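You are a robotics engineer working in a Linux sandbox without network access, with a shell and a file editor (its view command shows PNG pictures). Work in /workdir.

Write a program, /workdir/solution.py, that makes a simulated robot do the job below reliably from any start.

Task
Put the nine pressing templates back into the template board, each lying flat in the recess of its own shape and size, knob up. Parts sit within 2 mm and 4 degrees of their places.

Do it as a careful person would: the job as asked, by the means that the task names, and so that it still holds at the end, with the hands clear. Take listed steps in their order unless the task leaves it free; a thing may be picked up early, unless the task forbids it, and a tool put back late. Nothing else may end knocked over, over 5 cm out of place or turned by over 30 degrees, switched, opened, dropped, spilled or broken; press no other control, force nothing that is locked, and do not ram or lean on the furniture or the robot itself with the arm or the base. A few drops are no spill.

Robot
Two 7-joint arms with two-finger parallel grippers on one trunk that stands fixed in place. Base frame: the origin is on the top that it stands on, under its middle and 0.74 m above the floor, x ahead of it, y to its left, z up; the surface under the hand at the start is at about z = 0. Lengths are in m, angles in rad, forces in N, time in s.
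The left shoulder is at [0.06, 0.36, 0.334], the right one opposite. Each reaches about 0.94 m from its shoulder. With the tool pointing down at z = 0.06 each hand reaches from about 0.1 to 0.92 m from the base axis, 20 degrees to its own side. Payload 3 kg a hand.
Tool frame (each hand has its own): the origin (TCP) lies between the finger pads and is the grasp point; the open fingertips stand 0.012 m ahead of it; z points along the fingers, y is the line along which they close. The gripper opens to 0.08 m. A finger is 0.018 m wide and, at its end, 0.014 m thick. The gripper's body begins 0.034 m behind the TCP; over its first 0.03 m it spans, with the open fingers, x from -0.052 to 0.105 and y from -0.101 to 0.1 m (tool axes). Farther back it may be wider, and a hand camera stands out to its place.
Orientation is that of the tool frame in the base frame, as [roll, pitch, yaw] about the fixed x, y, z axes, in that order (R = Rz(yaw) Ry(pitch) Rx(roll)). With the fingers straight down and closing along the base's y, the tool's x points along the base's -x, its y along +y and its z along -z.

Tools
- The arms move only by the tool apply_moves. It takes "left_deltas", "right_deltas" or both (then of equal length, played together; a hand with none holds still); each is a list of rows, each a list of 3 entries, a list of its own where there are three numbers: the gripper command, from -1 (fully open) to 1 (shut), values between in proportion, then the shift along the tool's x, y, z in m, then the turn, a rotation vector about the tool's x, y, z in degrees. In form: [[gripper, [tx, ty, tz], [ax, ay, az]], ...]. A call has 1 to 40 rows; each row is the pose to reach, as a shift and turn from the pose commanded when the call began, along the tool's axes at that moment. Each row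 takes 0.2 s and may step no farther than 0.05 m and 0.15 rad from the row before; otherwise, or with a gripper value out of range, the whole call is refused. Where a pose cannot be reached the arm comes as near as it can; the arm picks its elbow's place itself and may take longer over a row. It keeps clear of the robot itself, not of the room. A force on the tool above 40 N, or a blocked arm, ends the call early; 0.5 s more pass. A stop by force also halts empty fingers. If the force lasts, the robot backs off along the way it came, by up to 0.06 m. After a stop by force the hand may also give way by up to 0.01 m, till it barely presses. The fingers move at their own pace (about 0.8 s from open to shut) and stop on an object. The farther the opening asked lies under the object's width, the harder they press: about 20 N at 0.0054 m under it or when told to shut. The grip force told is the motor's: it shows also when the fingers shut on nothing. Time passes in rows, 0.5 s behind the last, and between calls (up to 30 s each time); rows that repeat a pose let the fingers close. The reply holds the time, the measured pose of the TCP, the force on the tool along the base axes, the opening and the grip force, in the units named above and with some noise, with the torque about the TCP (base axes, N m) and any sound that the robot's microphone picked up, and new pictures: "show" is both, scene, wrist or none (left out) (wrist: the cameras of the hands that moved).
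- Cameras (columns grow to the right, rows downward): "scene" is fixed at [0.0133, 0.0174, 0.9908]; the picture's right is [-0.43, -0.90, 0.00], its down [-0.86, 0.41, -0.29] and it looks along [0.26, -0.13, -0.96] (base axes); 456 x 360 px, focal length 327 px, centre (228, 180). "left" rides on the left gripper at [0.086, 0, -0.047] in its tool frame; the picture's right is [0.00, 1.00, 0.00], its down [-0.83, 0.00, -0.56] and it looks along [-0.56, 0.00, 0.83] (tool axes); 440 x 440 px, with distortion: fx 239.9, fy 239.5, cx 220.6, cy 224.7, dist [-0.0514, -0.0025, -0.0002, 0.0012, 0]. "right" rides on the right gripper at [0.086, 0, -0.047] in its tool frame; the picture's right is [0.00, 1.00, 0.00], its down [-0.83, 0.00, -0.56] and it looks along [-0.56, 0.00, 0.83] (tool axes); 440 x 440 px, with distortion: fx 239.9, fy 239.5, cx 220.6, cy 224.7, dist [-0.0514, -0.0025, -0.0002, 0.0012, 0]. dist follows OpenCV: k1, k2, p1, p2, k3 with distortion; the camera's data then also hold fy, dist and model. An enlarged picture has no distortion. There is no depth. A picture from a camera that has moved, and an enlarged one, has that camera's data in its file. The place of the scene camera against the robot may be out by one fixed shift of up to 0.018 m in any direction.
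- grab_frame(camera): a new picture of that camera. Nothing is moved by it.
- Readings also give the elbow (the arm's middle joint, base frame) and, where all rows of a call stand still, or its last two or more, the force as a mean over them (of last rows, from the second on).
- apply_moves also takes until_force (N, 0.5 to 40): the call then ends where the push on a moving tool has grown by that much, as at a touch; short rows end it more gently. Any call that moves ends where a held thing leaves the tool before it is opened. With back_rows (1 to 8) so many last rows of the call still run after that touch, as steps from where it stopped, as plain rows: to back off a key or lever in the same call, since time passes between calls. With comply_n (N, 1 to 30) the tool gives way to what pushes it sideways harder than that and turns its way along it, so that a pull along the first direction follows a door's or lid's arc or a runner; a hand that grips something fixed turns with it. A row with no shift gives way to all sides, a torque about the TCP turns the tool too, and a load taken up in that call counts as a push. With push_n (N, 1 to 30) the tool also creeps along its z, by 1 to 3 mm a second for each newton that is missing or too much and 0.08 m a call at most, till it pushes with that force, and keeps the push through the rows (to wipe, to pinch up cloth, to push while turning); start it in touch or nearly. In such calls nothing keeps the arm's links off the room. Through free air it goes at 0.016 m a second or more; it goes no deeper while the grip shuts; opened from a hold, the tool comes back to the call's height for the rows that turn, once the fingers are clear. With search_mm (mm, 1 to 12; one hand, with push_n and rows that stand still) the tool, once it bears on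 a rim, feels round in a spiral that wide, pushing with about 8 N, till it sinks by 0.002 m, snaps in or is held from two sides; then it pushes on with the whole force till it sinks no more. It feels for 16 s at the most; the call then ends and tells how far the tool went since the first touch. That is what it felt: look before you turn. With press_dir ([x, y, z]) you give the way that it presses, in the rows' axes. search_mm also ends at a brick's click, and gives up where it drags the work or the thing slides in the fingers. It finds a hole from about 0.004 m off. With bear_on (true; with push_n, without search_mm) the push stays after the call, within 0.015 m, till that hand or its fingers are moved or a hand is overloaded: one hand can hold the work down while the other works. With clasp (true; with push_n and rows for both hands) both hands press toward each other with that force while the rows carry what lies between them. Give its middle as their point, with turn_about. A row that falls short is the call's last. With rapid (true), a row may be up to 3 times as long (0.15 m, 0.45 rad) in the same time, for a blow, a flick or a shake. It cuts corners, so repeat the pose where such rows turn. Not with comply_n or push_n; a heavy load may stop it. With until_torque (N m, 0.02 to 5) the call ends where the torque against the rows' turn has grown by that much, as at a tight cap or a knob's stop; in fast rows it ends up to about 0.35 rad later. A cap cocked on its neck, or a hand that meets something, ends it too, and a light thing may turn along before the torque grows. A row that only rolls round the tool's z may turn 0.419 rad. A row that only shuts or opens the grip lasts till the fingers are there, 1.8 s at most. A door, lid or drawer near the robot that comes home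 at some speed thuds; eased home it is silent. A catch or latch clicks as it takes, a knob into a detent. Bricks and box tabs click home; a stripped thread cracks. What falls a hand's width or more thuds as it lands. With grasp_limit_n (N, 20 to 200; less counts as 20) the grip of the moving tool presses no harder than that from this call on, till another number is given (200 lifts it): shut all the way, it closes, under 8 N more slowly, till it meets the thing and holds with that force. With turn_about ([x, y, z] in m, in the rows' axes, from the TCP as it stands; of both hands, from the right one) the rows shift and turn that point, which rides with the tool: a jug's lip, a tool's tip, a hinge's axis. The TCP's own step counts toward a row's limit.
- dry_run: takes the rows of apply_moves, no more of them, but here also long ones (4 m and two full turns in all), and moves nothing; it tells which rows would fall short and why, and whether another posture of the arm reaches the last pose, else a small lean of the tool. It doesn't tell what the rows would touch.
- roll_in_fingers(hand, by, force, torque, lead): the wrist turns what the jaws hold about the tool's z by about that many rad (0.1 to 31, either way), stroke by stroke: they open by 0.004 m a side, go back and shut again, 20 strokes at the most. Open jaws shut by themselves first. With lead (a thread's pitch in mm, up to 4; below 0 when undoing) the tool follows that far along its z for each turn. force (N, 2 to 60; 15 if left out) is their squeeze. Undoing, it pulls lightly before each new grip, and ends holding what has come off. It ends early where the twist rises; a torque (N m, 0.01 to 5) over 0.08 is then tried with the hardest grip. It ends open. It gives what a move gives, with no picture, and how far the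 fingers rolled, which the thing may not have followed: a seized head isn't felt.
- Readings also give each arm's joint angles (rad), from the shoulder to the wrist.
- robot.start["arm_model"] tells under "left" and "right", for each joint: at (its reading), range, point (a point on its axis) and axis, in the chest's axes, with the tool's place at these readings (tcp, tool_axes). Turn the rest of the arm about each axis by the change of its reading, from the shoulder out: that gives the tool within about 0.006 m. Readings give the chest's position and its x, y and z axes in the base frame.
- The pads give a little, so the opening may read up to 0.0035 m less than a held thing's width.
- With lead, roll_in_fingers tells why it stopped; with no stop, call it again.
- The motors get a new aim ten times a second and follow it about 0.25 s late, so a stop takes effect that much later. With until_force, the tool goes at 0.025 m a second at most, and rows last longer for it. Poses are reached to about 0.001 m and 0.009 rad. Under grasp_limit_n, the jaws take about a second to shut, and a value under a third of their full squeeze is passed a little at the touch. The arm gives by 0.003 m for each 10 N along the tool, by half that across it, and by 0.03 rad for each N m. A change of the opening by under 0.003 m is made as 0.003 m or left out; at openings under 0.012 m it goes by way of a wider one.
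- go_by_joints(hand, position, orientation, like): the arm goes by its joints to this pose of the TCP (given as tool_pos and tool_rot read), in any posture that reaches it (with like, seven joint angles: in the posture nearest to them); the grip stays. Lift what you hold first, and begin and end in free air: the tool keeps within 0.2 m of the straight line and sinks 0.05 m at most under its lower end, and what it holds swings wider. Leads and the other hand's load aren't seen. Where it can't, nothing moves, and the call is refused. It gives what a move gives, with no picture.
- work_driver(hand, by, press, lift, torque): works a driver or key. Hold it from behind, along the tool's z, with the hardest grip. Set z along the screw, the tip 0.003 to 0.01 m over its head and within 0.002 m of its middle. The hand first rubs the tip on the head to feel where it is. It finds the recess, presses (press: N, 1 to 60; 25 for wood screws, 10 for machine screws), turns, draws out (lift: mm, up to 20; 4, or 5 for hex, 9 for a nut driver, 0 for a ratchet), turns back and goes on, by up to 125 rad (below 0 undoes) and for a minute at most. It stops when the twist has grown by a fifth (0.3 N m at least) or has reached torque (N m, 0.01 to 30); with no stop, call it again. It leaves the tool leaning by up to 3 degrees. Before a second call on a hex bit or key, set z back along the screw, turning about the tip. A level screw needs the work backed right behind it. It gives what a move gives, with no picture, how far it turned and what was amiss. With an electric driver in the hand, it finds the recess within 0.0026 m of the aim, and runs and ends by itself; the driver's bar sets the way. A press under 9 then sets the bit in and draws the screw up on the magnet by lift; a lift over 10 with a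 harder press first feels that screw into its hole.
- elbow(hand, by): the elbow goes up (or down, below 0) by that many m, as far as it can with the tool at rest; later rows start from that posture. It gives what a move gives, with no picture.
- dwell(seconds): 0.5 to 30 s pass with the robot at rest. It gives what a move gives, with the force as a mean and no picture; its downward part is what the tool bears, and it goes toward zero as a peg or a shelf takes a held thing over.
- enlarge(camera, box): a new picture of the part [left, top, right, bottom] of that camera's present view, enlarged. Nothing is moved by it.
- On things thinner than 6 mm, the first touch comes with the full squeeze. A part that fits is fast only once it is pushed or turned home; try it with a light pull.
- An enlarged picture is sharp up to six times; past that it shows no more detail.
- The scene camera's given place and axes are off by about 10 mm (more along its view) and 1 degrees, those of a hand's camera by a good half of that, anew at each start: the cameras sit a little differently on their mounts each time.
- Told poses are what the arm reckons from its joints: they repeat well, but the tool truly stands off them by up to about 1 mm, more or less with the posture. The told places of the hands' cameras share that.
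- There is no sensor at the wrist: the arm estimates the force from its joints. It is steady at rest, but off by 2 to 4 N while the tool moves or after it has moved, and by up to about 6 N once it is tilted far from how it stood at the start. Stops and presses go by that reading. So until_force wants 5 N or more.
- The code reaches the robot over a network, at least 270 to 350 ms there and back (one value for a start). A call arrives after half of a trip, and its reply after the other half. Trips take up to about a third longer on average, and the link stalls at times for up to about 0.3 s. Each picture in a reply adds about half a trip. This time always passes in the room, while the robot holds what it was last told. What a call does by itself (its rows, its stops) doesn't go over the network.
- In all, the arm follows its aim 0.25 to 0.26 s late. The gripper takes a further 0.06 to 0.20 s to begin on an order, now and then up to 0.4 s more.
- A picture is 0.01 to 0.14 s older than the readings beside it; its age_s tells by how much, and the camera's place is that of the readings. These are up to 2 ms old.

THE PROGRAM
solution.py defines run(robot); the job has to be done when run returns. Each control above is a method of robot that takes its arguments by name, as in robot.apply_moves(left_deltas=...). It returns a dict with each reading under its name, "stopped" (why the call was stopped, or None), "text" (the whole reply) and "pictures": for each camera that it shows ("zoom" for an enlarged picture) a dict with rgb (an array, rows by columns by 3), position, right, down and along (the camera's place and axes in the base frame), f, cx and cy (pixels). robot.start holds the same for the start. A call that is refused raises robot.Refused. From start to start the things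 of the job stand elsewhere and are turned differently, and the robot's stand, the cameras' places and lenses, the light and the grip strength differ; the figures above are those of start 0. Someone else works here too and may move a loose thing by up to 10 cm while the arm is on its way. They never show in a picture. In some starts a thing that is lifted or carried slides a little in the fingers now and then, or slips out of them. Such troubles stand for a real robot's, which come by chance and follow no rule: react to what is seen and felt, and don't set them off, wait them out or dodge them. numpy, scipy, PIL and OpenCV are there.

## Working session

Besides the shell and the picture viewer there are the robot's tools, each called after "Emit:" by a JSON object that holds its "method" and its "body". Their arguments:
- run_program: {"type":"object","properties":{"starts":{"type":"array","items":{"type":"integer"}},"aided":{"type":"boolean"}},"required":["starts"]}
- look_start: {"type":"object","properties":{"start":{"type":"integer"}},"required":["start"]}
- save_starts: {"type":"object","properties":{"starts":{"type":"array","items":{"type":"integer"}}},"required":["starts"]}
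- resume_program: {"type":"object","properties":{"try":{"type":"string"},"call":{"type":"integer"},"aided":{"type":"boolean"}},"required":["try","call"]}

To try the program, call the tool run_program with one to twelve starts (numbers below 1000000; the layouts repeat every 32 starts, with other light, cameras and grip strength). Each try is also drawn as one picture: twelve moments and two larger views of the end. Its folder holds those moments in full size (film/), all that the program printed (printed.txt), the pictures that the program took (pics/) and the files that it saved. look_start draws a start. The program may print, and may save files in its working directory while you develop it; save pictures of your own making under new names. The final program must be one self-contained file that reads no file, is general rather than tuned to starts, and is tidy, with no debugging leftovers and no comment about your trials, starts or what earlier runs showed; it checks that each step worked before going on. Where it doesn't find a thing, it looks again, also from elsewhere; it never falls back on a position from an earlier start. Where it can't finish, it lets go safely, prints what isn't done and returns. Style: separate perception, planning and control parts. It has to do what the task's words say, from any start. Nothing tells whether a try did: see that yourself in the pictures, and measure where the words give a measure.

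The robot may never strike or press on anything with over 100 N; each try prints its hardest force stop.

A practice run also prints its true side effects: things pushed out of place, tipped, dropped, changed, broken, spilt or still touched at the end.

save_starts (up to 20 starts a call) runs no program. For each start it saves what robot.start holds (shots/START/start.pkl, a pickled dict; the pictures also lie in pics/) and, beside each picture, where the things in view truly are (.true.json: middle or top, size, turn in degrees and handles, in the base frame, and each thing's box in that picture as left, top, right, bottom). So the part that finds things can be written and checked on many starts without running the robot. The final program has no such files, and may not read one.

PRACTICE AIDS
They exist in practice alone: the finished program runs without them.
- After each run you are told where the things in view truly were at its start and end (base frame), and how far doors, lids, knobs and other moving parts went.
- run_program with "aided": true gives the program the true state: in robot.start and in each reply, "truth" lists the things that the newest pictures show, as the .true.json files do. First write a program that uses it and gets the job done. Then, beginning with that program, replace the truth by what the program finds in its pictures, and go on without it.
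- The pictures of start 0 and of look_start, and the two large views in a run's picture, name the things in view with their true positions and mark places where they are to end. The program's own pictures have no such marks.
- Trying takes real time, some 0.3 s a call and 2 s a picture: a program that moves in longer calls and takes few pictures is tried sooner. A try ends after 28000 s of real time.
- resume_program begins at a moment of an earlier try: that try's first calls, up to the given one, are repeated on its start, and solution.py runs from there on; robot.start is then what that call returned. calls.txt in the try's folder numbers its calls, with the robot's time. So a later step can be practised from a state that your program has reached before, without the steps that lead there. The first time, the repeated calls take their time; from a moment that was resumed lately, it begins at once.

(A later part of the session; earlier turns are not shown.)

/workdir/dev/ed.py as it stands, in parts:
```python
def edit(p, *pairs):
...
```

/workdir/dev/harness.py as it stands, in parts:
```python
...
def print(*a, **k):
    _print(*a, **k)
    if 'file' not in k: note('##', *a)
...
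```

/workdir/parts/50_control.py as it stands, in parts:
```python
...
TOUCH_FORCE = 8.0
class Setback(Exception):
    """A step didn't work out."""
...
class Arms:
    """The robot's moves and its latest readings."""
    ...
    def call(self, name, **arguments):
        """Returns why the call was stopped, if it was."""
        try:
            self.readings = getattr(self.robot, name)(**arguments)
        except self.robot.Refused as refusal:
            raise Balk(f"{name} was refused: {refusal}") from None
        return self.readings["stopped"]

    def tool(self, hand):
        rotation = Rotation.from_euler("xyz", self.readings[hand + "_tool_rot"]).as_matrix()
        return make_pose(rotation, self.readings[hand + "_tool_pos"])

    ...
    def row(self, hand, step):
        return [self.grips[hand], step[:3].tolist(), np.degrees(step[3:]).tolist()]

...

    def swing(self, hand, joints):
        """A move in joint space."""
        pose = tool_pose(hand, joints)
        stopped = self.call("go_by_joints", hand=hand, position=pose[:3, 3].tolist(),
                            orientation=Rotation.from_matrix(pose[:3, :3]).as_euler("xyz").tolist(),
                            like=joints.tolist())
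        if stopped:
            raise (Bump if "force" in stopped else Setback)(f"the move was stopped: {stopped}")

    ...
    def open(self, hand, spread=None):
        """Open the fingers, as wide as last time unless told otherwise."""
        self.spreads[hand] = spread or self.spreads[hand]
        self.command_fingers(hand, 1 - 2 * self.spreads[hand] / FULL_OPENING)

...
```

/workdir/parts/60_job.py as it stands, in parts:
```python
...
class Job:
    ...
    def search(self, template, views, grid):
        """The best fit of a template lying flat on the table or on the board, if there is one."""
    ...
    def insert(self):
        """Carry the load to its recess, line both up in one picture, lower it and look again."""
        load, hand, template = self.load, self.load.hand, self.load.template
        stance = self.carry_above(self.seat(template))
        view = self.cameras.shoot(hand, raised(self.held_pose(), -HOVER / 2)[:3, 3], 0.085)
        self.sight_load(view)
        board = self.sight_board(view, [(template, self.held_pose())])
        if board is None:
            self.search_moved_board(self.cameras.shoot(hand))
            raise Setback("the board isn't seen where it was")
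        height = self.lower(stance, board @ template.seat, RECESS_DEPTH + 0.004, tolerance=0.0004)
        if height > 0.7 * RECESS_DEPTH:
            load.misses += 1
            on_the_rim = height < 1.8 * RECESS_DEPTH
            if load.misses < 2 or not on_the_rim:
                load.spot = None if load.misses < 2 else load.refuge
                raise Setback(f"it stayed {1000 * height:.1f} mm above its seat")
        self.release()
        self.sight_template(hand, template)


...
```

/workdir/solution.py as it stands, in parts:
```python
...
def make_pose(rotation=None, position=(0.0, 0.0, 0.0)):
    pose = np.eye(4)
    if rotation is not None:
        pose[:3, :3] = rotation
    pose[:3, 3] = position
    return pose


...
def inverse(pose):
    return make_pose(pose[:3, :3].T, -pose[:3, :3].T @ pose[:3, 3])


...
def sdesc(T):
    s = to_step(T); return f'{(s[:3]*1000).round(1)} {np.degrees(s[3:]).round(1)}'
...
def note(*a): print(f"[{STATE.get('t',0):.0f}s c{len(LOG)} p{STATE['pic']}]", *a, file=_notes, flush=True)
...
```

```bash
cd /workdir && cp -r parts parts_027 && cat dev/harness.py && sed -n 50,60p runs/027_start215/notes.txt
```

```text
# ===== development harness (not part of the final program) =====
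import pickle, time, traceback
np.set_printoptions(precision=2, suppress=True, linewidth=200)
LOG, EVENTS, STATE = [], [], {'truth': {}, 'pic': -1}
def desc(T): return f'{(T[:3,3]*1000).round(1)} y{np.degrees(yaw_of(T)):.1f} t{np.degrees(tilt_of(T)):.1f}'
def sdesc(T):
    s = to_step(T); return f'{(s[:3]*1000).round(1)} {np.degrees(s[3:]).round(1)}'
_notes = open('notes.txt', 'w')
def note(*a): print(f"[{STATE.get('t',0):.0f}s c{len(LOG)} p{STATE['pic']}]", *a, file=_notes, flush=True)
_print = print
def print(*a, **k):
    _print(*a, **k)
    if 'file' not in k: note('##', *a)
class Logged:
    def __init__(s, robot):
        s._r, s.start, s.Refused = robot, robot.start, robot.Refused
    def __getattr__(s, name):
        def f(**k):
            try: r = getattr(s._r, name)(**k)
            except s._r.Refused as e:
                LOG.append((name, k, str(e))); note('REFUSED', name, e); raise
            LOG.append((name, k, {a: b for a, b in r.items() if a != 'pictures'}))
            STATE['t'] = r.get('time_s', STATE.get('t', 0))
            if r.get('pictures'): STATE['pic'] += 1
            for t in r.get('truth') or []: STATE['truth'][t['name']] = t
            if name == 'dry_run' and 'every row is in' not in r['text']: note('DRY', r['text'][:300])
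            if r.get('stopped'): note('stopped', name, r['stopped'][:80])
            if name == 'go_by_joints':
                d = np.array(r[k['hand'] + '_joint angles']) - k['like']
                if abs(d).max() > 0.2: note('posture off', np.array(k['like']), d)
            return r
        return f
PICS = []
_vinit = View.__init__
def _view_init(s, picture, *a):
    _vinit(s, picture, *a); s.id = len(PICS); PICS.append(({k: v for k, v in picture.items() if k != 'rgb'}, cv2.imencode('.png', np.asarray(picture['rgb']))[1], a))
View.__init__ = _view_init
def freeze(x):
    if isinstance(x, View): return ('view', x.id, x.pose.copy(), x.grey.copy(), np.packbits(x.hidden))
    if isinstance(x, Template): return ('template', x.name)
    if isinstance(x, Fit): return ('fit', x.pose, x.support, x.count, x.information)
    if isinstance(x, Grid): return ('grid', x.corner, x.cell, x.shape)
    if isinstance(x, (list, tuple, set)): return [freeze(v) for v in x]
    if isinstance(x, dict): return [(freeze(k), freeze(v)) for k, v in x.items()]
    return x.copy() if isinstance(x, np.ndarray) else x
def truth_of(name):
    t = STATE['truth'].get(name + ' template')
    return '' if t is None else f"TRUE {np.array(t['centre'])*1000} y{t['yaw']} t{t.get('tilt')}"
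def spy(name, tell, owner=None):
    f = getattr(owner, name) if owner else globals()[name]
    def g(*a, **k):
        t0 = time.time(); before = freeze(a[1:] if owner else a)
        r = f(*a, **k)
        if not owner and name in ('fit_grip', 'is_seated', 'fit_seated', 'refit_template', 'calibrate_mount', 'fit_fallen'): EVENTS.append((name, before, freeze(r), dict(STATE['truth'])))
        text = tell(r, *a)
        if text: note(name, text, f'({time.time()-t0:.1f}s)')
        return r
    setattr(owner, name, g) if owner else globals().__setitem__(name, g)
def _seated(r, t, view, board):
    seat = board @ t.seat; m = TemplateModel(t, sunk=True); f = fit_pose(m, [view], seat, SEAT_PLAY, CLOSE_SEARCH[1:]); g = fit_pose(m, [view], f.pose, SEAT_LEEWAY, CLOSE_SEARCH[1:])
    return f'{t.name} {r} sup {f.support:.2f} n{f.count} {sdesc(inverse(seat) @ f.pose)} tilt {np.degrees(tilt_of(inverse(board) @ g.pose)):.1f} {truth_of(t.name)}'
def _farseated(r, t, views, board):
    if len(views) == 1: return
    return f'{t.name} ' + ('None' if r is None else f'sup {r.support:.2f} n{r.count} {sdesc(inverse(board @ t.seat) @ r.pose)}') + f' {truth_of(t.name)}'
def _board(r, job, view, extra=()):
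    if r is None: return 'None'
    EVENTS.append(('sight_board', freeze([view, job.seated, list(job.loose.items()) + list(extra)]), r, dict(STATE['truth'])))
    f = fit_pose(job.board_model(extra), [view], r, FLAT, CLOSE_SEARCH[-1:])
    return f'{desc(r)} sup {f.support:.2f} n{f.count}'
spy('fit_grip', lambda r, t, v, g: f'{t.name} sup {r.support:.2f} n{r.count} change {sdesc(inverse(g) @ inverse(v.tool) @ r.pose)} w{v.opening}')
spy('is_seated', _seated)
spy('fit_seated', _farseated)
spy('refit_template', lambda r, t, v, g, b: f'{t.name} ' + ('None' if r is None else f'sup {r.support:.2f} n{r.count} {desc(r.pose)} {truth_of(t.name)}'))
spy('calibrate_mount', lambda r, s: f'{sdesc(r[0])} board {desc(r[1])} {[(round(f.support, 2), f.count) for _, f in s]}')
spy('search', lambda r, job, t, *a: f'{t.name} {r and desc(r.pose)} {r and round(r.support, 2)}', Job)
spy('clues', lambda r, job, t, *a: f'{t.name} {np.array(r).round(3).tolist()} {truth_of(t.name)}', Job)
spy('examine', lambda r, job, t, p: f'{t.name} at {p} -> {None if r is None else desc(r.pose)} {truth_of(t.name)}', Job)
spy('fit_fallen', lambda r, t, v, p: f'{t.name} {len(v)} views ' + ('None' if r is None else f'sup {r.support:.2f} n{r.count} {desc(r.pose)}'))
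spy('plan_rescue', lambda r, room, t, p, s: f'{t.name} {r.cost:.1f} {r.hand} ' + ('' if r.hand is None else f'tool {desc(p @ r.grasp.tool)} grasp {r.grasp.tool[:3,3]*1000} w{r.grasp.width*1000:.0f} o{r.grasp.opening*1000:.0f} -> {desc(r.spot)}'))
spy('plan', lambda r, job, t, spots: (spots or r.hand is None) and f'{t.name} {r.cost:.1f} {r.hand} flip {int(r.flipped)} lean {0 if r.hand is None else np.pi - tilt_of(r.grasp.tool):.2f} spot {None if r.spot is None else desc(r.spot)}', Job)
spy('sight_board', _board, Job)
spy('search_moved_board', lambda r, *a: 'None' if r is None else desc(r), Job)
spy('plan_route', lambda r, room, h, g, l, ref: (r is None or len(ref)) and f'{h} refused {len(ref)} stops {r and len(r)} from {room.joints[h]} to {g}')
spy('lower', lambda r, job, st, pose, ab: f'height {r*1000:.1f} off {sdesc(inverse(pose) @ job.arms.tool(job.load.hand) @ job.load.grip)} F{job.arms.readings[job.load.hand + "_force"]} q{job.arms.joints(job.load.hand)}', Job)
def _heights(r, job):
    EVENTS.append(('survey', freeze([job.loose, job.room.board, job.bare, job.table_grid, job.cameras.mounts, job.cameras.greys]), None, dict(STATE['truth'])))
spy('survey', _heights, Job)
spy('map_heights', lambda r, *a: EVENTS.append(('heights', None, np.maximum(*r), None)))
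_run = run
def run(robot):
    try:
        _run(Logged(robot))
    except Exception:
        traceback.print_exc(); note(traceback.format_exc()); raise
    finally:
        pickle.dump(dict(log=LOG, events=EVENTS, pics=PICS, start={k: v for k, v in robot.start.items() if k != 'pictures'}), open('log.pkl', 'wb'))
[280s c153 p38] fit_grip cuff sup 0.68 n44 change [-0.6 -1.1  2.1] [-0.1 -0.1 -1. ] w0.0146 (0.1s)
[280s c153 p38] sight_board [ 391.9 -243.4   19.8] y-89.0 t0.1 sup 0.86 n184 (0.0s)
[287s c157 p38] stopped apply_moves stopped in row 6 (right hand): the force on the tool changed by as much as was a
[287s c157 p38] lower height 4.5 off [-0.1  0.8  4.5] [0.2 0.1 0. ] F[2.6, 0.0, 0.1] q[ 0.61  0.21  0.    2.9  -0.19  0.02 -1.5 ] (8.5s)
[287s c157 p38] ## cuff: it stayed 4.5 mm above its seat
[292s c161 p39] fit_grip cuff sup 0.65 n41 change [-0.  -0.3  0.4] [-0.1  0.2  1.4] w0.0146 (0.1s)
[292s c161 p39] sight_board [ 391.8 -243.3   19.9] y-89.0 t0.1 sup 0.93 n194 (0.0s)
[297s c164 p39] stopped apply_moves stopped in row 6 (right hand): the force on the tool changed by as much as was a
[297s c164 p39] lower height 4.5 off [-0.8  0.9  4.5] [-0.1  0.  -0.1] F[-0.3, 0.0, 1.9] q[ 0.61  0.21  0.    2.9  -0.2   0.04 -1.46] (6.9s)
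[302s c168 p40] sight_board [ 391.5 -243.    18.6] y-88.9 t0.0 sup 0.91 n127 (0.0s)
[302s c168 p40] is_seated cuff False sup 0.50 n58 [ 0.6  0.2 -0.2] [0. 0. 0.] tilt 1.2 TRUE [ 316. -154.   29.] y-90.0 t4 (0.0s)
```

```bash
cd /workdir && cat dev/ed.py && python3 - <<'E'
import sys; sys.path.insert(0,'dev')
from ed import edit
edit('parts/50_control.py', ('''    def swing(self, hand, joints):''', '''    def feel_for_hole(self, hand):
        """Press down lightly and feel round in a small spiral until the load sinks."""
        down = -self.tool(hand)[2, :3]
        self.call("apply_moves", **{hand + "_deltas": [self.row(hand, np.zeros(6))]}, show="none",
                  push_n=TOUCH_FORCE, press_dir=down.tolist(), search_mm=4)

    def swing(self, hand, joints):'''))
edit('parts/60_job.py', ('''                raise Setback(f"it stayed {1000 * height:.1f} mm above its seat")
''', '''                raise Setback(f"it stayed {1000 * height:.1f} mm above its seat")
            self.arms.feel_for_hole(hand)
'''))
E
sh dev/build.sh
cat > dev/offset_test.py <<'E'

# deliberate aiming error on the first two goes of each template
_lower2 = Job.lower
_rng = np.random.default_rng(3); _off = {}; _cnt = {}
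def _lower_off(job, stance, pose, above, tolerance):
    t = job.load.template
    if tolerance < 0.001:
        _cnt[t] = _cnt.get(t, 0) + 1
        if _cnt[t] <= 2:
            a = _rng.uniform(0, 6.28); r = _rng.uniform(0.002, 0.003)
            o = _off.setdefault(t, np.array([r * np.cos(a), r * np.sin(a), 0]))
            note('OFFSET', t.name, o * 1000)
            pose = make_pose(None, o) @ pose
    return _lower2(job, stance, pose, above, tolerance=tolerance)
Job.lower = _lower_off
_feel = Arms.feel_for_hole
def _feel2(arms, hand):
    a = arms.tool(hand); _feel(arms, hand)
    note('FEEL', (arms.tool(hand)[:3, 3] - a[:3, 3]) * 1000, sdesc(inverse(a) @ arms.tool(hand)), arms.readings['stopped'], '|', arms.readings['text'][:420].replace('\n', ' '))
Arms.feel_for_hole = _feel2
E
cat dev/offset_test.py >> solution.py; grep -n "spy('lower'" solution.py
```

```text
def edit(p, *pairs):
    p='/workdir/'+p;s=open(p).read()
    for a,b in pairs:
        if isinstance(a,tuple):
            i=s.index(a[0]); j=s.index(a[1],i) if a[1] else len(s); s=s[:i]+b+s[j:]
        else:
            assert s.count(a)==1,(p,a,s.count(a)); s=s.replace(a,b)
    open(p,'w').write(s)
2665 solution.py
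2653:spy('lower', lambda r, job, st, pose, ab: f'height {r*1000:.1f} off {sdesc(inverse(pose) @ job.arms.tool(job.load.hand) @ job.load.grip)} F{job.arms.readings[job.load.hand + "_force"]} q{job.arms.joints(job.load.hand)}', Job)
```

Emit:
{"method": "run_program", "body": {"starts": [215,197], "aided": true}}

```text
start 215: the program ran to its end; ended at 721 s after 400 calls; force stops 0; side effects: none; picture: runs/028_start215/film.png
truly, at the start (base frame, m): template board middle [0.392, -0.244, 0.01], turned -89.0 degrees; cuff template middle [0.475, -0.497, 0.012], turned 83.0 degrees; placket template middle [0.358, -0.004, 0.012], turned -52.0 degrees; flap template middle [0.172, 0.039, 0.012], turned 149.0 degrees; red collar template middle [0.303, -0.471, 0.012], turned 103.0 degrees; round pocket template middle [0.498, 0.032, 0.012], turned 106.0 degrees; green collar template middle [0.231, -0.185, 0.012], turned 84.0 degrees; small pocket template middle [0.222, -0.351, 0.012], turned -20.0 degrees; medium pocket template middle [0.074, -0.176, 0.012], turned -150.0 degrees; large pocket template middle [0.224, -0.473, 0.012], turned -107.0 degrees; brass punch middle [0.498, -0.6, 0.038], turned -90.0 degrees; black die middle [0.446, -0.6, 0.024], turned -90.0 degrees; black punch middle [0.498, -0.65, 0.038], turned -90.0 degrees; template leaflet middle [0.638, -0.233, 0.133], turned -91.0 degrees; brass die middle [0.446, -0.65, 0.024], turned -90.0 degrees; punch block middle [0.472, -0.625, 0.012], turned -90.0 degrees
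truly, at the end (base frame, m): template board middle [0.384, -0.247, 0.01], turned -89.0 degrees; cuff template middle [0.308, -0.16, 0.026], turned -89.0 degrees; placket template middle [0.31, -0.249, 0.026], turned -89.0 degrees; flap template middle [0.311, -0.337, 0.026], turned -89.0 degrees; red collar template middle [0.38, -0.161, 0.026], turned -89.0 degrees; round pocket template middle [0.383, -0.247, 0.026], turned -89.0 degrees; green collar template middle [0.384, -0.333, 0.026], turned -89.0 degrees; small pocket template middle [0.455, -0.158, 0.026], turned -89.0 degrees; medium pocket template middle [0.457, -0.245, 0.026], turned -89.0 degrees; large pocket template middle [0.459, -0.334, 0.026], turned -89.0 degrees; brass punch middle [0.498, -0.6, 0.038], turned -90.0 degrees; black die middle [0.446, -0.6, 0.024], turned -90.0 degrees; black punch middle [0.498, -0.65, 0.038], turned -90.0 degrees; brass die middle [0.446, -0.65, 0.024], turned -90.0 degrees; punch block middle [0.472, -0.625, 0.012], turned -90.0 degrees
round pocket: it stayed 5.1 mm above its seat
round pocket: in its recess
cuff: in its recess
red collar: it stayed 4.1 mm above its seat
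red collar: in its recess
large pocket: it stayed 4.7 mm above its seat
large pocket: in its recess
placket: it stayed 4.8 mm above its seat
placket: in its recess
green collar: it stayed 4.7 mm above its seat
green collar: in its recess
flap: it stayed 3.5 mm above its seat
flap: in its recess
medium pocket: in its recess
small pocket: it stayed 4.1 mm above its seat
small pocket: in its recess
All templates are in their recesses.

start 197: the program ran to its end; ended at 1007 s after 619 calls; force stops 0; side effects: none; picture: runs/028_start197/film.png
truly, at the start (base frame, m): template board middle [0.35, -0.098, 0.01], turned -87.0 degrees; cuff template middle [0.365, -0.297, 0.012], turned -20.0 degrees; placket template middle [0.149, -0.22, 0.012], turned 88.0 degrees; flap template middle [0.16, -0.017, 0.012], turned -172.0 degrees; red collar template middle [0.074, -0.099, 0.012], turned -41.0 degrees; round pocket template middle [0.514, 0.137, 0.012], turned 179.0 degrees; green collar template middle [0.15, 0.06, 0.012], turned -160.0 degrees; small pocket template middle [0.44, -0.377, 0.012], turned -146.0 degrees; medium pocket template middle [0.175, 0.156, 0.012], turned 28.0 degrees; large pocket template middle [0.204, -0.352, 0.012], turned -11.0 degrees; cone cup middle [0.412, 0.227, 0.007], turned -90.0 degrees; template leaflet middle [0.594, -0.129, 0.133], turned -90.0 degrees; brass punch middle [0.448, -0.5, 0.038], turned -90.0 degrees; cone cup middle [0.412, 0.315, 0.007], turned -90.0 degrees; black die middle [0.396, -0.5, 0.024], turned -90.0 degrees; black punch middle [0.448, -0.55, 0.038], turned -90.0 degrees
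truly, at the end (base frame, m): template board middle [0.348, -0.102, 0.01], turned -87.0 degrees; cuff template middle [0.27, -0.018, 0.026], turned -87.0 degrees; placket template middle [0.275, -0.106, 0.026], turned -87.0 degrees; flap template middle [0.278, -0.193, 0.026], turned -87.0 degrees; red collar template middle [0.343, -0.015, 0.026], turned -87.0 degrees; round pocket template middle [0.348, -0.102, 0.026], turned -87.0 degrees; green collar template middle [0.353, -0.189, 0.026], turned -87.0 degrees; small pocket template middle [0.417, -0.01, 0.026], turned -87.0 degrees; medium pocket template middle [0.423, -0.098, 0.026], turned -87.0 degrees; large pocket template middle [0.427, -0.186, 0.026], turned -87.0 degrees; black punch middle [0.448, -0.55, 0.038], turned -90.0 degrees; brass punch middle [0.448, -0.5, 0.038], turned -90.0 degrees; brass die middle [0.396, -0.55, 0.024], turned -90.0 degrees; cone stand leaflet middle [0.586, 0.46, 0.133], turned -90.0 degrees; black die middle [0.396, -0.5, 0.024], turned -90.0 degrees; punch block middle [0.422, -0.525, 0.012], turned -90.0 degrees
medium pocket: the move was stopped: stopped (right hand): the held thing left the tool; the commanded pose is now the measured one
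medium pocket: it has left the fingers
medium pocket: it stayed 4.7 mm above its seat
medium pocket: in its recess
green collar: the fingers didn't close on it
green collar: it doesn't lie where it was seen before
green collar: it stayed 5.5 mm above its seat
green collar: in its recess
cuff: it stayed 4.1 mm above its seat
cuff: in its recess
small pocket: it stayed 4.8 mm above its seat
small pocket: in its recess
round pocket: it stayed 5.5 mm above its seat
round pocket: in its recess
flap: it stayed 3.8 mm above its seat
flap: in its recess
red collar: no route was found
red collar: the move was stopped: stopped (left hand): the held thing left the tool; the commanded pose is now the measured one
red collar: it has left the fingers
red collar: it stayed 5.4 mm above its seat
red collar: in its recess
placket: it stayed 5.2 mm above its seat
placket: in its recess
large pocket: it stayed 4.9 mm above its seat
large pocket: in its recess
cuff: in its recess
All templates are in their recesses.
```

```bash
cd /workdir && for d in runs/028_start*; do echo == $d; grep -E "OFFSET|FEEL|lower height|is_seated|sight_board" $d/notes.txt | grep -vE "sight_board" | cut -c1-420; done | head -90; grep sight_board runs/028_start215/notes.txt | cut -c1-70
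```

```text
== runs/028_start197
[161s c100 p27] OFFSET medium pocket [1.92 1.15 0.  ]
[169s c105 p27] lower height 4.7 off [ 0.1 -0.3  4.7] [-0.2 -0.1  0. ] F[0.4, -2.7, 0.2] q[ 0.46  0.37  0.13  2.52 -0.19  0.26  0.36] (10.2s)
[174s c109 p28] OFFSET medium pocket [1.92 1.15 0.  ]
[179s c113 p28] lower height 4.0 off [0.3 0.3 4. ] [-0.   0.1 -0. ] F[1.2, -1.4, 1.3] q[ 0.46  0.37  0.14  2.52 -0.19  0.27  0.37] (8.2s)
[189s c114 p28] FEEL [ 1.  -1.2 -3.3] [-0.5 -1.5  3.3] [ 0.2 -0.  -0.4] stopped in row 1 (right hand): it sank and bears again, or is held from two sides; the commanded pose is now the measured one | time_s: 188.9 left_tool_pos: [0.3836, 0.5586, 0.4438] left_tool_rot: [3.14, -0.002, -2.592] left_force: [-0.6, 0.0, 0.8] left_mean force: [-0.66, 0.0, 0.84] left_ft_torque: [-0.14, 0.06, 0.07] left_gripper_width: 0.0801 
[194s c118 p29] is_seated medium pocket False sup 0.22 n26 [-0.5  0.   0.1] [-0.   0.  -0.2] tilt 1.1 TRUE [427. -94.  28.] y-87.0 t6 (0.1s)
[198s c121 p30] is_seated medium pocket False sup 0.24 n26 [-0.4 -0.   0.1] [-0.   0.  -0.1] tilt 1.2 TRUE [427. -94.  28.] y-87.0 t6 (0.0s)
[221s c138 p32] lower height 0.5 off [0.2 0.8 0.5] [ 0.3  0.1 -0. ] F[1.9, -2.5, 5.7] q[ 0.42  0.38  0.16  2.52 -0.23  0.26  0.41] (12.7s)
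[227s c142 p33] is_seated medium pocket True sup 1.00 n112 [0.1 0.6 0.5] [ 0.1 -0.  -0.3] tilt 0.3 TRUE [425. -95.  26.] y-87.0 t0 (0.0s)
[273s c170 p39] OFFSET green collar [2.02 1.36 0.  ]
[281s c176 p39] lower height 5.5 off [-0.1 -0.1  5.5] [0.1 0.4 0. ] F[2.1, -1.1, 0.5] q[ 0.45  0.21  0.05  2.86 -0.15  0.06 -2.56] (12.5s)
[286s c180 p40] OFFSET green collar [2.02 1.36 0.  ]
[294s c186 p40] lower height 5.8 off [-0.  -0.3  5.8] [ 0.1  0.  -0.1] F[1.5, -3.7, 1.3] q[ 0.43  0.21  0.04  2.86 -0.25  0.06 -2.47] (12.4s)
[305s c187 p40] FEEL [ 1.  -2.1 -3.9] [0.8 2.1 3.9] [-0.3  0.2 -0.8] stopped in row 1 (right hand): it sank and bears again, or is held from two sides; the commanded pose is now the measured one | time_s: 305.2 left_tool_pos: [0.3836, 0.5586, 0.4438] left_tool_rot: [3.14, -0.002, -2.592] left_force: [-0.7, -0.4, 0.6] left_mean force: [-0.63, -0.35, 0.61] left_ft_torque: [-0.14, 0.1, 0.01] left_gripper_width: 0.0801 l
[310s c191 p41] is_seated green collar False sup 0.55 n59 [-0.2  0.  -0.2] [ 0.1 -0.  -0.7] tilt 6.4 TRUE [ 357. -187.   29.] y-85.0 t7 (0.0s)
[321s c195 p42] is_seated green collar False sup 0.22 n25 [0.4 0.9 0.2] [-0.   0.  -0.9] tilt 1.6 TRUE [ 357. -187.   29.] y-85.0 t7 (0.0s)
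[344s c211 p44] lower height 0.6 off [-0.2  0.8  0.6] [-0.1  0.1 -0. ] F[1.6, -0.2, -0.1] q[0.5  0.24 0.02 2.71 0.14 0.44 0.14] (14.1s)
[349s c215 p45] is_seated green collar True sup 0.92 n110 [-0.1  0.9  0.2] [0.  0.  0.1] tilt 0.4 TRUE [ 357. -186.   26.] y-87.0 t0 (0.1s)
[377s c231 p48] OFFSET cuff [-0.21 -2.1   0.  ]
[383s c235 p48] lower height 4.1 off [-0.7  0.7  4.1] [ 0.   0.1 -0.1] F[0.0, 0.1, -0.4] q[ 0.74  0.3   0.19  2.68 -0.37  0.16 -2.8 ] (9.8s)
[388s c239 p49] OFFSET cuff [-0.21 -2.1   0.  ]
[394s c243 p49] lower height 2.8 off [0.4 0.3 2.8] [0.2 0.4 0. ] F[0.8, -3.0, 0.3] q[ 0.87  0.3   0.04  2.71 -0.48  0.03 -2.69] (7.8s)
[399s c247 p50] is_seated cuff True sup 0.73 n88 [-0.7 -0.7  0.1] [-0.  -0.  -0.2] tilt 1.6 TRUE [274. -18.  29.] y-86.0 t4 (0.1s)
[424s c262 p53] OFFSET small pocket [-2.34  1.1   0.  ]
[428s c265 p53] lower height 4.8 off [0.1 0.4 4.8] [-0.2  0.1 -0. ] F[1.5, -2.5, 0.7] q[ 0.55  0.46  0.19  2.35 -0.22  0.36  0.34] (6.8s)
[433s c269 p54] OFFSET small pocket [-2.34  1.1   0.  ]
[440s c274 p54] lower height 5.0 off [0.2 0.5 5. ] [-0.5  0.1  0. ] F[2.3, -2.0, -0.6] q[ 0.55  0.46  0.2   2.34 -0.21  0.38  0.34] (10.9s)
[447s c275 p54] FEEL [ 1.1 -0.7 -5.7] [-0.6 -1.2  5.7] [ 0.6 -0.3  1.7] stopped in row 1 (right hand): it sank and bears again, or is held from two sides; the commanded pose is now the measured one | time_s: 447.1 left_tool_pos: [0.3835, 0.5588, 0.4438] left_tool_rot: [3.14, -0.002, -2.592] left_force: [-1.0, 0.4, 0.6] left_mean force: [-0.99, 0.43, 0.64] left_ft_torque: [-0.16, 0.13, 0.12] left_gripper_width: 0.0801
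[452s c279 p55] is_seated small pocket True sup 0.98 n86 [-0.2 -0.6  0.5] [ 0.  0. -0.] tilt 0.1 TRUE [420.  -7.  26.] y-87.0 t0 (0.0s)
[478s c296 p58] OFFSET round pocket [-0.56  2.59  0.  ]
[486s c302 p58] lower height 5.5 off [-0.5 -0.6  5.5] [-0.1 -0.1 -0.3] F[2.0, -1.6, 1.0] q[ 1.46  0.38 -0.67  2.78 -0.34 -0.09 -1.86] (12.1s)
[491s c306 p59] OFFSET round pocket [-0.56  2.59  0.  ]
[499s c312 p59] lower height 5.3 off [-1.1  0.3  5.3] [ 0.1 -0.1 -0.2] F[0.9, -3.2, 0.2] q[ 1.46  0.38 -0.67  2.78 -0.32 -0.09 -1.87] (13.3s)
[509s c313 p59] FEEL [-2.  -3.6 -6.3] [-3.1  3.8  5.7] [-0.8 -0.   1.7] stopped in row 1 (right hand): it sank and bears again, or is held from two sides; the commanded pose is now the measured one | time_s: 509.1 left_tool_pos: [0.3835, 0.5588, 0.4438] left_tool_rot: [3.14, -0.002, -2.592] left_force: [-0.9, 0.6, 0.9] left_mean force: [-0.95, 0.66, 0.83] left_ft_torque: [-0.19, 0.08, 0.18] left_gripper_width: 0.0801
[514s c317 p60] is_seated round pocket True sup 1.00 n126 [-0.4 -0.8  0.1] [ 0.  -0.  -0.5] tilt 0.1 TRUE [ 350. -100.   26.] y-87.0 t0 (0.0s)
[559s c343 p66] OFFSET flap [2.97 0.03 0.  ]
[567s c349 p66] lower height 3.8 off [0.5 0.1 3.8] [ 0.4 -0.2  0.1] F[0.2, 0.8, 0.7] q[ 0.94  0.64  0.23  2.01 -0.29  0.52  0.04] (12.7s)
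[572s c353 p67] OFFSET flap [2.97 0.03 0.  ]
[578s c357 p67] lower height 5.4 off [0.2 0.6 5.4] [ 0.3  0.2 -0. ] F[0.0, 0.7, 0.7] q[ 0.93  0.64  0.24  2.   -0.28  0.53  0.04] (9.1s)
[592s c358 p67] FEEL [-3.5 -1.2 -2.2] [-0.3 -3.7  2.2] [ 0.2 -0.4  0.4] stopped in row 1 (left hand): it sank and bears again, or is held from two sides; the commanded pose is now the measured one | time_s: 592.3 left_tool_pos: [0.2818, -0.1942, 0.0383] left_tool_rot: [-3.136, 0.005, 1.801] left_force: [-1.2, 0.8, 1.5] left_mean force: [0.15, 2.15, 8.05] left_ft_torque: [-0.21, 0.15, 0.11] left_gripper_width: 0.0143 
[598s c362 p68] is_seated flap False sup 0.61 n71 [0.7 1.  0.5] [0.  0.  0.6] tilt 2.4 TRUE [ 281. -194.   29.] y-87.0 t5 (0.0s)
[603s c365 p69] is_seated flap False sup 0.68 n76 [0.3 0.9 0.4] [0.  0.  0.6] tilt 1.1 TRUE [ 281. -194.   29.] y-87.0 t5 (0.0s)
[625s c381 p71] lower height -0.4 off [ 0.5  0.2 -0.4] [-0.  -0.  -0.3] F[0.5, 0.6, 3.0] q[ 0.91  0.64  0.25  2.06 -0.32  0.4  -0.15] (13.8s)
[631s c385 p72] is_seated flap True sup 1.00 n109 [ 0.1 -0.4  0. ] [-0.  -0.1 -0.5] tilt 0.8 TRUE [ 280. -193.   26.] y-87.0 t0 (0.0s)
[699s c430 p78] OFFSET red collar [ 2.   -1.63  0.  ]
[706s c435 p78] lower height 5.4 off [-0.3  0.5  5.4] [0.1 0.4 0. ] F[3.1, -1.4, 0.1] q[ 0.65  0.36  0.18  2.54 -0.23  0.26 -0.21] (8.9s)
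[711s c439 p79] OFFSET red collar [ 2.   -1.63  0.  ]
[717s c443 p79] lower height 5.2 off [-0.1  0.5  5.2] [0.1 0.3 0.2] F[2.6, 0.4, -1.9] q[ 0.64  0.36  0.19  2.53 -0.25  0.26 -0.19] (7.7s)
[727s c444 p79] FEEL [-4.4 -4.4 -2.1] [5.6 2.8 2.1] [1.  0.1 1.1] stopped in row 1 (right hand): it sank and bears again, or is held from two sides; the commanded pose is now the measured one | time_s: 727.3 left_tool_pos: [0.3835, 0.5577, 0.444] left_tool_rot: [3.14, 0.002, -2.592] left_force: [0.1, 0.6, 1.6] left_mean force: [0.14, 0.54, 1.54] left_ft_torque: [-0.28, 0.05, -0.02] left_gripper_width: 0.038 left_grip
[732s c448 p80] is_seated red collar False sup 0.11 n14 [ 0.3  0.2 -0.1] [ 0.  -0.  -0.2] tilt 0.6 TRUE [342. -23.  29.] y-77.0 t5 (0.0s)
[758s c467 p83] lower height 0.6 off [-0.7  0.7  0.6] [ 0.   0.  -0.1] F[-0.4, -1.9, 3.7] q[ 0.66  0.38  0.18  2.52 -0.24  0.26 -0.4 ] (12.9s)
[764s c471 p84] is_seated red collar True sup 0.95 n108 [-0.6  0.5  0.5] [-0.   0.  -0.1] tilt 0.3 TRUE [343. -13.  26.] y-87.0 t0 (0.0s)
[792s c487 p87] OFFSET placket [2.66 0.51 0.  ]
[800s c493 p87] lower height 5.2 off [0.8 0.4 5.2] [-0.1  0.  -0. ] F[0.8, -0.4, 1.6] q[ 0.4   0.67  0.73  2.17 -0.89  0.79 -3.37] (9.8s)
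[805s c497 p88] OFFSET placket [2.66 0.51 0.  ]
[812s c502 p88] lower height 5.2 off [0.1 0.3 5.2] [0.1 0.1 0. ] F[0.6, 1.5, 1.9] q[ 0.39  0.67  0.74  2.17 -0.9   0.79 -3.37] (9.4s)
[816s c503 p88] FEEL [-2.6 -0.1 -4.9] [2.1 2.3 4.6] [0.  0.1 0. ] stopped in row 1 (left hand): it sank and bears again, or is held from two sides; the commanded pose is now the measured one | time_s: 816.5 left_tool_pos: [0.2758, -0.1041, 0.0358] left_tool_rot: [3.14, 0.19, -2.019] left_force: [-1.0, 0.1, 1.9] left_mean force: [-0.98, 1.97, 8.28] left_ft_torque: [-0.1, 0.08, 0.12] left_gripper_width: 0.0143 left_gri
[822s c507 p89] is_seated placket True sup 1.00 n96 [-0.6  0.6  0.2] [-0.  -0.   0.3] tilt 0.2 TRUE [ 276. -105.   26.] y-86.0 t0 (0.0s)
[858s c523 p90] lower height 0.2 off [-0.5  0.5  0.2] [ 0.1  0.1 -0.1] F[3.7, -0.6, -0.8] q[-0.08  0.99  0.95  2.34  0.26  0.31  1.1 ] (8.8s)
[883s c540 p93] OFFSET large pocket [-1.57 -2.48  0.  ]
[890s c545 p93] lower height 4.9 off [0.1 0.2 4.9] [-0.2 -0.1 -0.1] F[2.3, -0.6, -2.2] q[ 0.34  0.3   0.08  2.67 -0.1   0.18  0.45] (9.9s)
[895s c549 p94] OFFSET large pocket [-1.57 -2.48  0.  ]
[902s c554 p94] lower height 4.5 off [-0.2  0.   4.5] [ 0.  -0.3 -0.2] F[0.7, -1.4, -0.9] q[ 0.28  0.3   0.12  2.67 -0.14  0.16  0.49] (8.5s)
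[911s c555 p94] FEEL [-0.1 -0.1 -5.1] [ 0.1 -0.2  5.1] [ 0.1 -0.2 -0.8] stopped in row 1 (right hand): it sank and bears again, or is held from two sides; the commanded pose is now the measured one | time_s: 911.2 left_tool_pos: [0.3838, 0.5587, 0.4441] left_tool_rot: [-3.14, -0.002, -2.592] left_force: [0.9, 0.1, -1.6] left_mean force: [1.03, 0.08, -1.6] left_ft_torque: [-0.13, 0.18, 0.14] left_gripper_width: 0.0385
[916s c559 p95] is_seated large pocket True sup 1.00 n134 [-0.3  0.4  0.5] [-0.   0.   0.1] tilt 0.1 TRUE [ 427. -186.   26.] y-87.0 t0 (0.1s)
[930s c568 p98] is_seated medium pocket True sup 1.00 n117 [-0.2  0.1  0.8] [ 0.1 -0.  -0. ] tilt 0.3 TRUE [423. -98.  26.] y-87.0 t0 (0.1s)
[934s c571 p99] is_seated green collar True sup 0.94 n105 [-0.2  0.5  0.3] [ 0.  -0.   0.1] tilt 0.4 TRUE [ 353. -189.   26.] y-87.0 t0 (0.0s)
[938s c574 p100] is_seated cuff False sup 0.27 n32 [-0.1 -0.   0.1] [ 0.  -0.   0.6] tilt 1.8 TRUE [270. -20.  29.] y-87.0 t4 (0.0s)
[944s c578 p101] is_seated cuff False sup 0.40 n48 [-0.7  0.1  0. ] [ 0.  -0.   0.5] tilt 0.6 TRUE [270. -20.  29.] y-87.0 t4 (0.0s)
[980s c602 p106] lower height 0.5 off [-0.   0.3  0.5] [ 0.2 -0.   0.2] F[2.5, -0.9, 5.7] q[ 0.81  0.31  0.16  2.72 -0.13  0.06  1.24] (13.7s)
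[986s c606 p107] is_seated cuff True sup 0.88 n101 [-0.4 -0.   0.4] [0.  0.  0.1] tilt 0.3 TRUE [270. -18.  26.] y-87.0 t0 (0.0s)
[1000s c615 p110] is_seated medium pocket True sup 1.00 n117 [-0.2  0.1  0.8] [ 0.1 -0.  -0. ] tilt 0.3 TRUE [423. -98.  26.] y-87.0 t0 (0.1s)
[1004s c618 p111] is_seated green collar True sup 0.95 n105 [-0.2  0.4  0.4] [ 0.  -0.   0.1] tilt 0.4 TRUE [ 353. -189.   26.] y-87.0 t0 (0.0s)
== runs/028_start215
[151s c84 p24] OFFSET round pocket [1.92 1.15 0.  ]
[159s c90 p24] lower height 5.1 off [-0.4  0.3  5.1] [-0.   0.1 -0.3] F[-0.1, 0.7, 0.2] q[ 0.29  0.23  0.03  2.83 -0.09  0.08 -2.35] (12.7s)
[165s c94 p25] OFFSET round pocket [1.92 1.15 0.  ]
[174s c100 p25] lower height 3.2 off [0.1 0.2 3.2] [ 0.1 -0.   0.3] F[0.2, 0.3, 1.2] q[ 0.28  0.24  0.02  2.83 -0.15  0.08 -2.32] (13.8s)
[190s c101 p25] FEEL [-9.6 -3.1 -4.3] [-7.9  6.3  4.3] [0.2 0.5 1.5] None | time_s: 189.6 left_tool_pos: [0.3838, 0.5585, 0.4436] left_tool_rot: [3.14, 0.0, -2.593] left_force: [1.4, -0.2, 1.0] left_mean force: [1.5, -0.43, 0.76] left_ft_torque: [-0.05, 0.12, -0.12] left_gripper_width: 0.0801 left_gripper_force: 0.1 left_joint angles: [-0.101, -0.614, -0.349, 2.332, -0.202, 1.398, 0.194] left_elbow: [-0.0609, 0.3759,
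[196s c105 p26] is_seated round pocket True sup 1.00 n126 [-0.1 -0.8  0.4] [0.1 0.1 0. ] tilt 0.4 TRUE [ 384. -246.   26.] y-89.0 t0 (0.0s)
[225s c121 p30] OFFSET cuff [2.02 1.36 0.  ]
[232s c125 p30] lower height 0.8 off [ 0.2 -1.3  0.8] [-0.1  0.2 -0.3] F[0.9, 0.3, 1.2] q[ 0.64  0.21 -0.01  2.92 -0.19  0.   -1.96] (9.6s)
[237s c129 p31] is_seated cuff True sup 0.83 n96 [-0.7  0.1  0. ] [ 0.1  0.1 -0. ] tilt 2.2 TRUE [ 310. -159.   26.] y-89.0 t0 (0.0s)
[263s c144 p34] OFFSET red collar [-2.14  0.29  0.  ]
[272s c150 p34] lower height 4.1 off [ 0.2 -0.4  4.1] [ 0.1 -0.3 -0.1] F[0.7, -0.6, 0.2] q[ 0.75  0.27 -0.18  2.67 -0.7   0.33 -0.7 ] (11.7s)
[278s c154 p35] OFFSET red collar [-2.14  0.29  0.  ]
[284s c158 p35] lower height 4.7 off [-0.8 -0.   4.7] [-0.1  0.1 -0.2] F[0.3, -1.0, -0.1] q[ 0.73  0.27 -0.17  2.67 -0.7   0.33 -0.71] (8.0s)
[292s c159 p35] FEEL [-1.1 -2.4 -5.1] [0.4 1.9 5.4] [ 0.7  0.6 -0.1] stopped in row 1 (right hand): it sank and bears again, or is held from two sides; the commanded pose is now the measured one | time_s: 292.4 left_tool_pos: [0.3837, 0.5586, 0.4436] left_tool_rot: [3.14, 0.0, -2.593] left_force: [1.5, -1.6, 1.3] left_mean force: [1.52, -1.69, 1.13] left_ft_torque: [0.06, 0.09, -0.05] left_gripper_width: 0.0801 left_
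[298s c163 p36] is_seated red collar True sup 1.00 n122 [ 0.7 -0.5  0.4] [-0.  -0.  -0.1] tilt 0.8 TRUE [ 380. -161.   26.] y-89.0 t0 (0.1s)
[151s c84 p24] sight_board [ 391.4 -243.2   19.2] y-89.0 t0.2 sup 0.86
[165s c94 p25] sight_board [ 391.5 -243.1   19.2] y-89.0 t0.2 sup 0.85
[196s c105 p26] sight_board [ 385.2 -245.8   19.2] y-88.8 t0.2 sup 0.8
[225s c121 p30] sight_board [ 384.7 -245.6   19. ] y-88.7 t0.1 sup 0.9
[237s c129 p31] sight_board [ 385.  -245.8   19. ] y-88.7 t0.1 sup 0.9
[263s c144 p34] sight_board [ 385.2 -246.2   19.6] y-88.8 t0.1 sup 0.9
[278s c154 p35] sight_board [ 385.1 -246.    19.6] y-88.8 t0.1 sup 0.8
[298s c163 p36] sight_board [ 383.6 -246.8   18.8] y-88.6 t0.0 sup 0.9
[358s c193 p40] sight_board [ 383.7 -247.1   19.3] y-88.5 t0.1 sup 0.8
[372s c203 p41] sight_board [ 383.8 -247.    19.5] y-88.5 t0.1 sup 0.9
[396s c214 p42] sight_board [ 384.  -247.9   19.2] y-88.5 t0.1 sup 0.9
[442s c241 p48] sight_board [ 383.7 -249.    18.8] y-89.1 t0.0 sup 0.9
[456s c251 p49] sight_board [ 383.5 -249.2   18.9] y-89.1 t0.0 sup 0.9
[481s c262 p50] sight_board [ 383.8 -248.6   18.6] y-89.1 t0.1 sup 0.9
[511s c277 p53] sight_board [ 384.1 -248.1   18.9] y-89.2 t0.1 sup 0.8
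[525s c287 p54] sight_board [ 384.3 -248.1   19.1] y-89.2 t0.1 sup 0.8
[547s c298 p55] sight_board [ 383.9 -247.    18.7] y-89.2 t0.2 sup 0.9
[577s c314 p58] sight_board [ 384.1 -247.3   19.2] y-89.1 t0.1 sup 0.7
[590s c322 p59] sight_board [ 384.1 -247.2   19.3] y-89.2 t0.1 sup 0.8
[606s c330 p60] sight_board [ 384.7 -246.8   18.7] y-89.2 t0.1 sup 0.9
[632s c346 p63] sight_board [ 383.5 -246.    19. ] y-89.3 t0.1 sup 0.9
[643s c353 p64] sight_board [ 383.6 -246.2   18.4] y-89.4 t0.1 sup 0.9
[668s c368 p67] sight_board [ 382.4 -246.1   19.1] y-89.3 t0.1 sup 0.8
[680s c376 p68] sight_board [ 382.5 -245.9   18.9] y-89.3 t0.1 sup 0.9
[691s c384 p69] sight_board [ 382.2 -246.4   19.2] y-89.2 t0.2 sup 0.9
[710s c394 p72] sight_board [ 383.  -246.    18.9] y-89.3 t0.1 sup 0.9
[715s c398 p73] sight_board [ 382.7 -246.4   18.3] y-89.3 t0.1 sup 0.9
```

```bash
cd /workdir && cp parts_027/* parts/ && python3 - <<'E'
import glob,re
rows=[]
for f in sorted(glob.glob('runs/0[12]*_start*/notes.txt')):
    L=open(f).read().split('\n')
    for i,l in enumerate(L):
        m=re.search(r'lower height (-?[\d.]+)',l)
        if not m: continue
        h=float(m.group(1))
        for k in L[i+1:i+6]:
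            if 'FEEL' in k or 'it stayed' in k or ' plan ' in k: break
            mm=re.search(r'is_seated (.*?) (True|False) sup ([\d.]+).* tilt ([\d.]+) TRUE \[ *(\S+) +(\S+) +(\S+)\] y\S+ t(\d+)',k)
            if mm:
                rows.append((f[5:-10],mm.group(1),h,mm.group(2),float(mm.group(3)),float(mm.group(4)),float(mm.group(7)),int(mm.group(8)))); break
import numpy as np
good=[r for r in rows if r[6]<=26 and r[7]==0]; bad=[r for r in rows if not(r[6]<=26 and r[7]==0)]
h=np.array([r[2] for r in good]); print(len(good),len(bad),np.percentile(h,[0,1,5,50,95,99,100]))
print('good high', [r for r in good if r[2]>1.3])
print('bad'); [print(r) for r in bad]
c=[r for r in good if r[1]=='cuff']; print(len(c), np.percentile([r[2] for r in c],[0,5,50,95,100]), np.percentile([r[4] for r in c],[0,5,25,50,95]), [r for r in c if r[3]=='False'])
E
```

```text
538 6 [-1.    -0.763 -0.3    0.4    1.4    3.063  6.4  ]
good high [('015_start0', 'small pocket', 2.3, 'True', 0.98, 0.0, 26.0, 0), ('017_start13', 'medium pocket', 1.4, 'True', 0.91, 0.5, 26.0, 0), ('017_start20', 'placket', 1.7, 'True', 0.99, 0.7, 26.0, 0), ('017_start20', 'cuff', 6.4, 'True', 0.93, 0.2, 26.0, 0), ('018_start24', 'placket', 2.0, 'True', 1.0, 0.6, 26.0, 0), ('019_start0', 'green collar', 3.1, 'True', 0.94, 0.2, 26.0, 0), ('019_start0', 'small pocket', 1.8, 'True', 0.98, 0.5, 26.0, 0), ('022_start9', 'green collar', 3.0, 'True', 1.0, 0.2, 26.0, 0), ('023_start16', 'small pocket', 1.4, 'True', 0.98, 0.3, 26.0, 0), ('023_start16', 'flap', 1.5, 'True', 1.0, 0.8, 26.0, 0), ('023_start16', 'red collar', 2.4, 'True', 1.0, 0.7, 26.0, 0), ('023_start16', 'cuff', 2.8, 'True', 0.97, 0.4, 26.0, 0), ('023_start18', 'cuff', 6.4, 'True', 0.9, 3.7, 26.0, 0), ('023_start22', 'green collar', 1.4, 'True', 0.82, 0.2,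 26.0, 0), ('023_start27', 'green collar', 2.7, 'True', 1.0, 0.5, 26.0, 0), ('023_start27', 'red collar', 1.4, 'False', 0.72, 0.6, 26.0, 0), ('023_start3', 'placket', 2.0, 'True', 0.99, 0.2, 26.0, 0), ('024_start10', 'placket', 1.4, 'True', 1.0, 0.9, 26.0, 0), ('024_start11', 'cuff', 1.8, 'True', 0.92, 1.5, 26.0, 0), ('024_start19', 'red collar', 1.4, 'True', 1.0, 0.3, 26.0, 0), ('024_start2', 'cuff', 1.6, 'True', 0.79, 0.3, 26.0, 0), ('024_start2', 'small pocket', 3.5, 'True', 0.98, 0.2, 26.0, 0), ('024_start30', 'placket', 2.3, 'True', 1.0, 0.5, 26.0, 0), ('026_start101', 'large pocket', 2.1, 'True', 1.0, 0.1, 26.0, 0), ('026_start102', 'flap', 1.6, 'True', 1.0, 0.3, 26.0, 0), ('026_start105', 'placket', 1.4, 'True', 1.0, 0.7, 26.0, 0), ('026_start109', 'small pocket', 2.2, 'True', 0.98, 0.0, 26.0, 0), ('026_start112', 'cuff', 3.2, 'True', 1.0, 0.3, 26.0, 0), ('027_start197', 'cuff', 1.9, 'True', 0.92, 0.1, 26.0, 0), ('027_start198', 'cuff', 2.7, 'True', 0.94, 0.4, 26.0, 0), ('027_start204', 'small pocket', 2.4, 'True', 0.98, 0.4, 26.0, 0), ('027_start218', 'large pocket', 1.4, 'True', 1.0, 0.2, 26.0, 0), ('027_start221', 'round pocket', 1.4, 'True', 1.0, 0.2, 26.0, 0), ('028_start215', 'medium pocket', 2.8, 'True', 1.0, 0.3, 26.0, 0), ('028_start215', 'small pocket', 3.1, 'True', 0.98, 0.2, 26.0, 0)]
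bad
('023_start3', 'small pocket', 6.9, 'False', 0.37, 2.1, 28.0, 6)
('026_start109', 'flap', 0.9, 'False', 0.21, 6.8, 29.0, 14)
('026_start4004', 'round pocket', 3.3, 'False', 0.56, 4.5, 28.0, 5)
('027_start215', 'cuff', 4.5, 'False', 0.5, 1.2, 29.0, 4)
('027_start215', 'cuff', 7.9, 'False', 0.21, 1.0, 28.0, 9)
('028_start197', 'cuff', 2.8, 'True', 0.73, 1.6, 29.0, 4)
58 [-0.9   -0.115  0.5    2.86   6.4  ] [0.69 0.73 0.86 0.92 1.  ] [('017_start12', 'cuff', 0.9, 'False', 0.82, 3.1, 26.0, 0), ('026_start2002', 'cuff', 0.1, 'False', 0.83, 3.7, 26.0, 0)]
```

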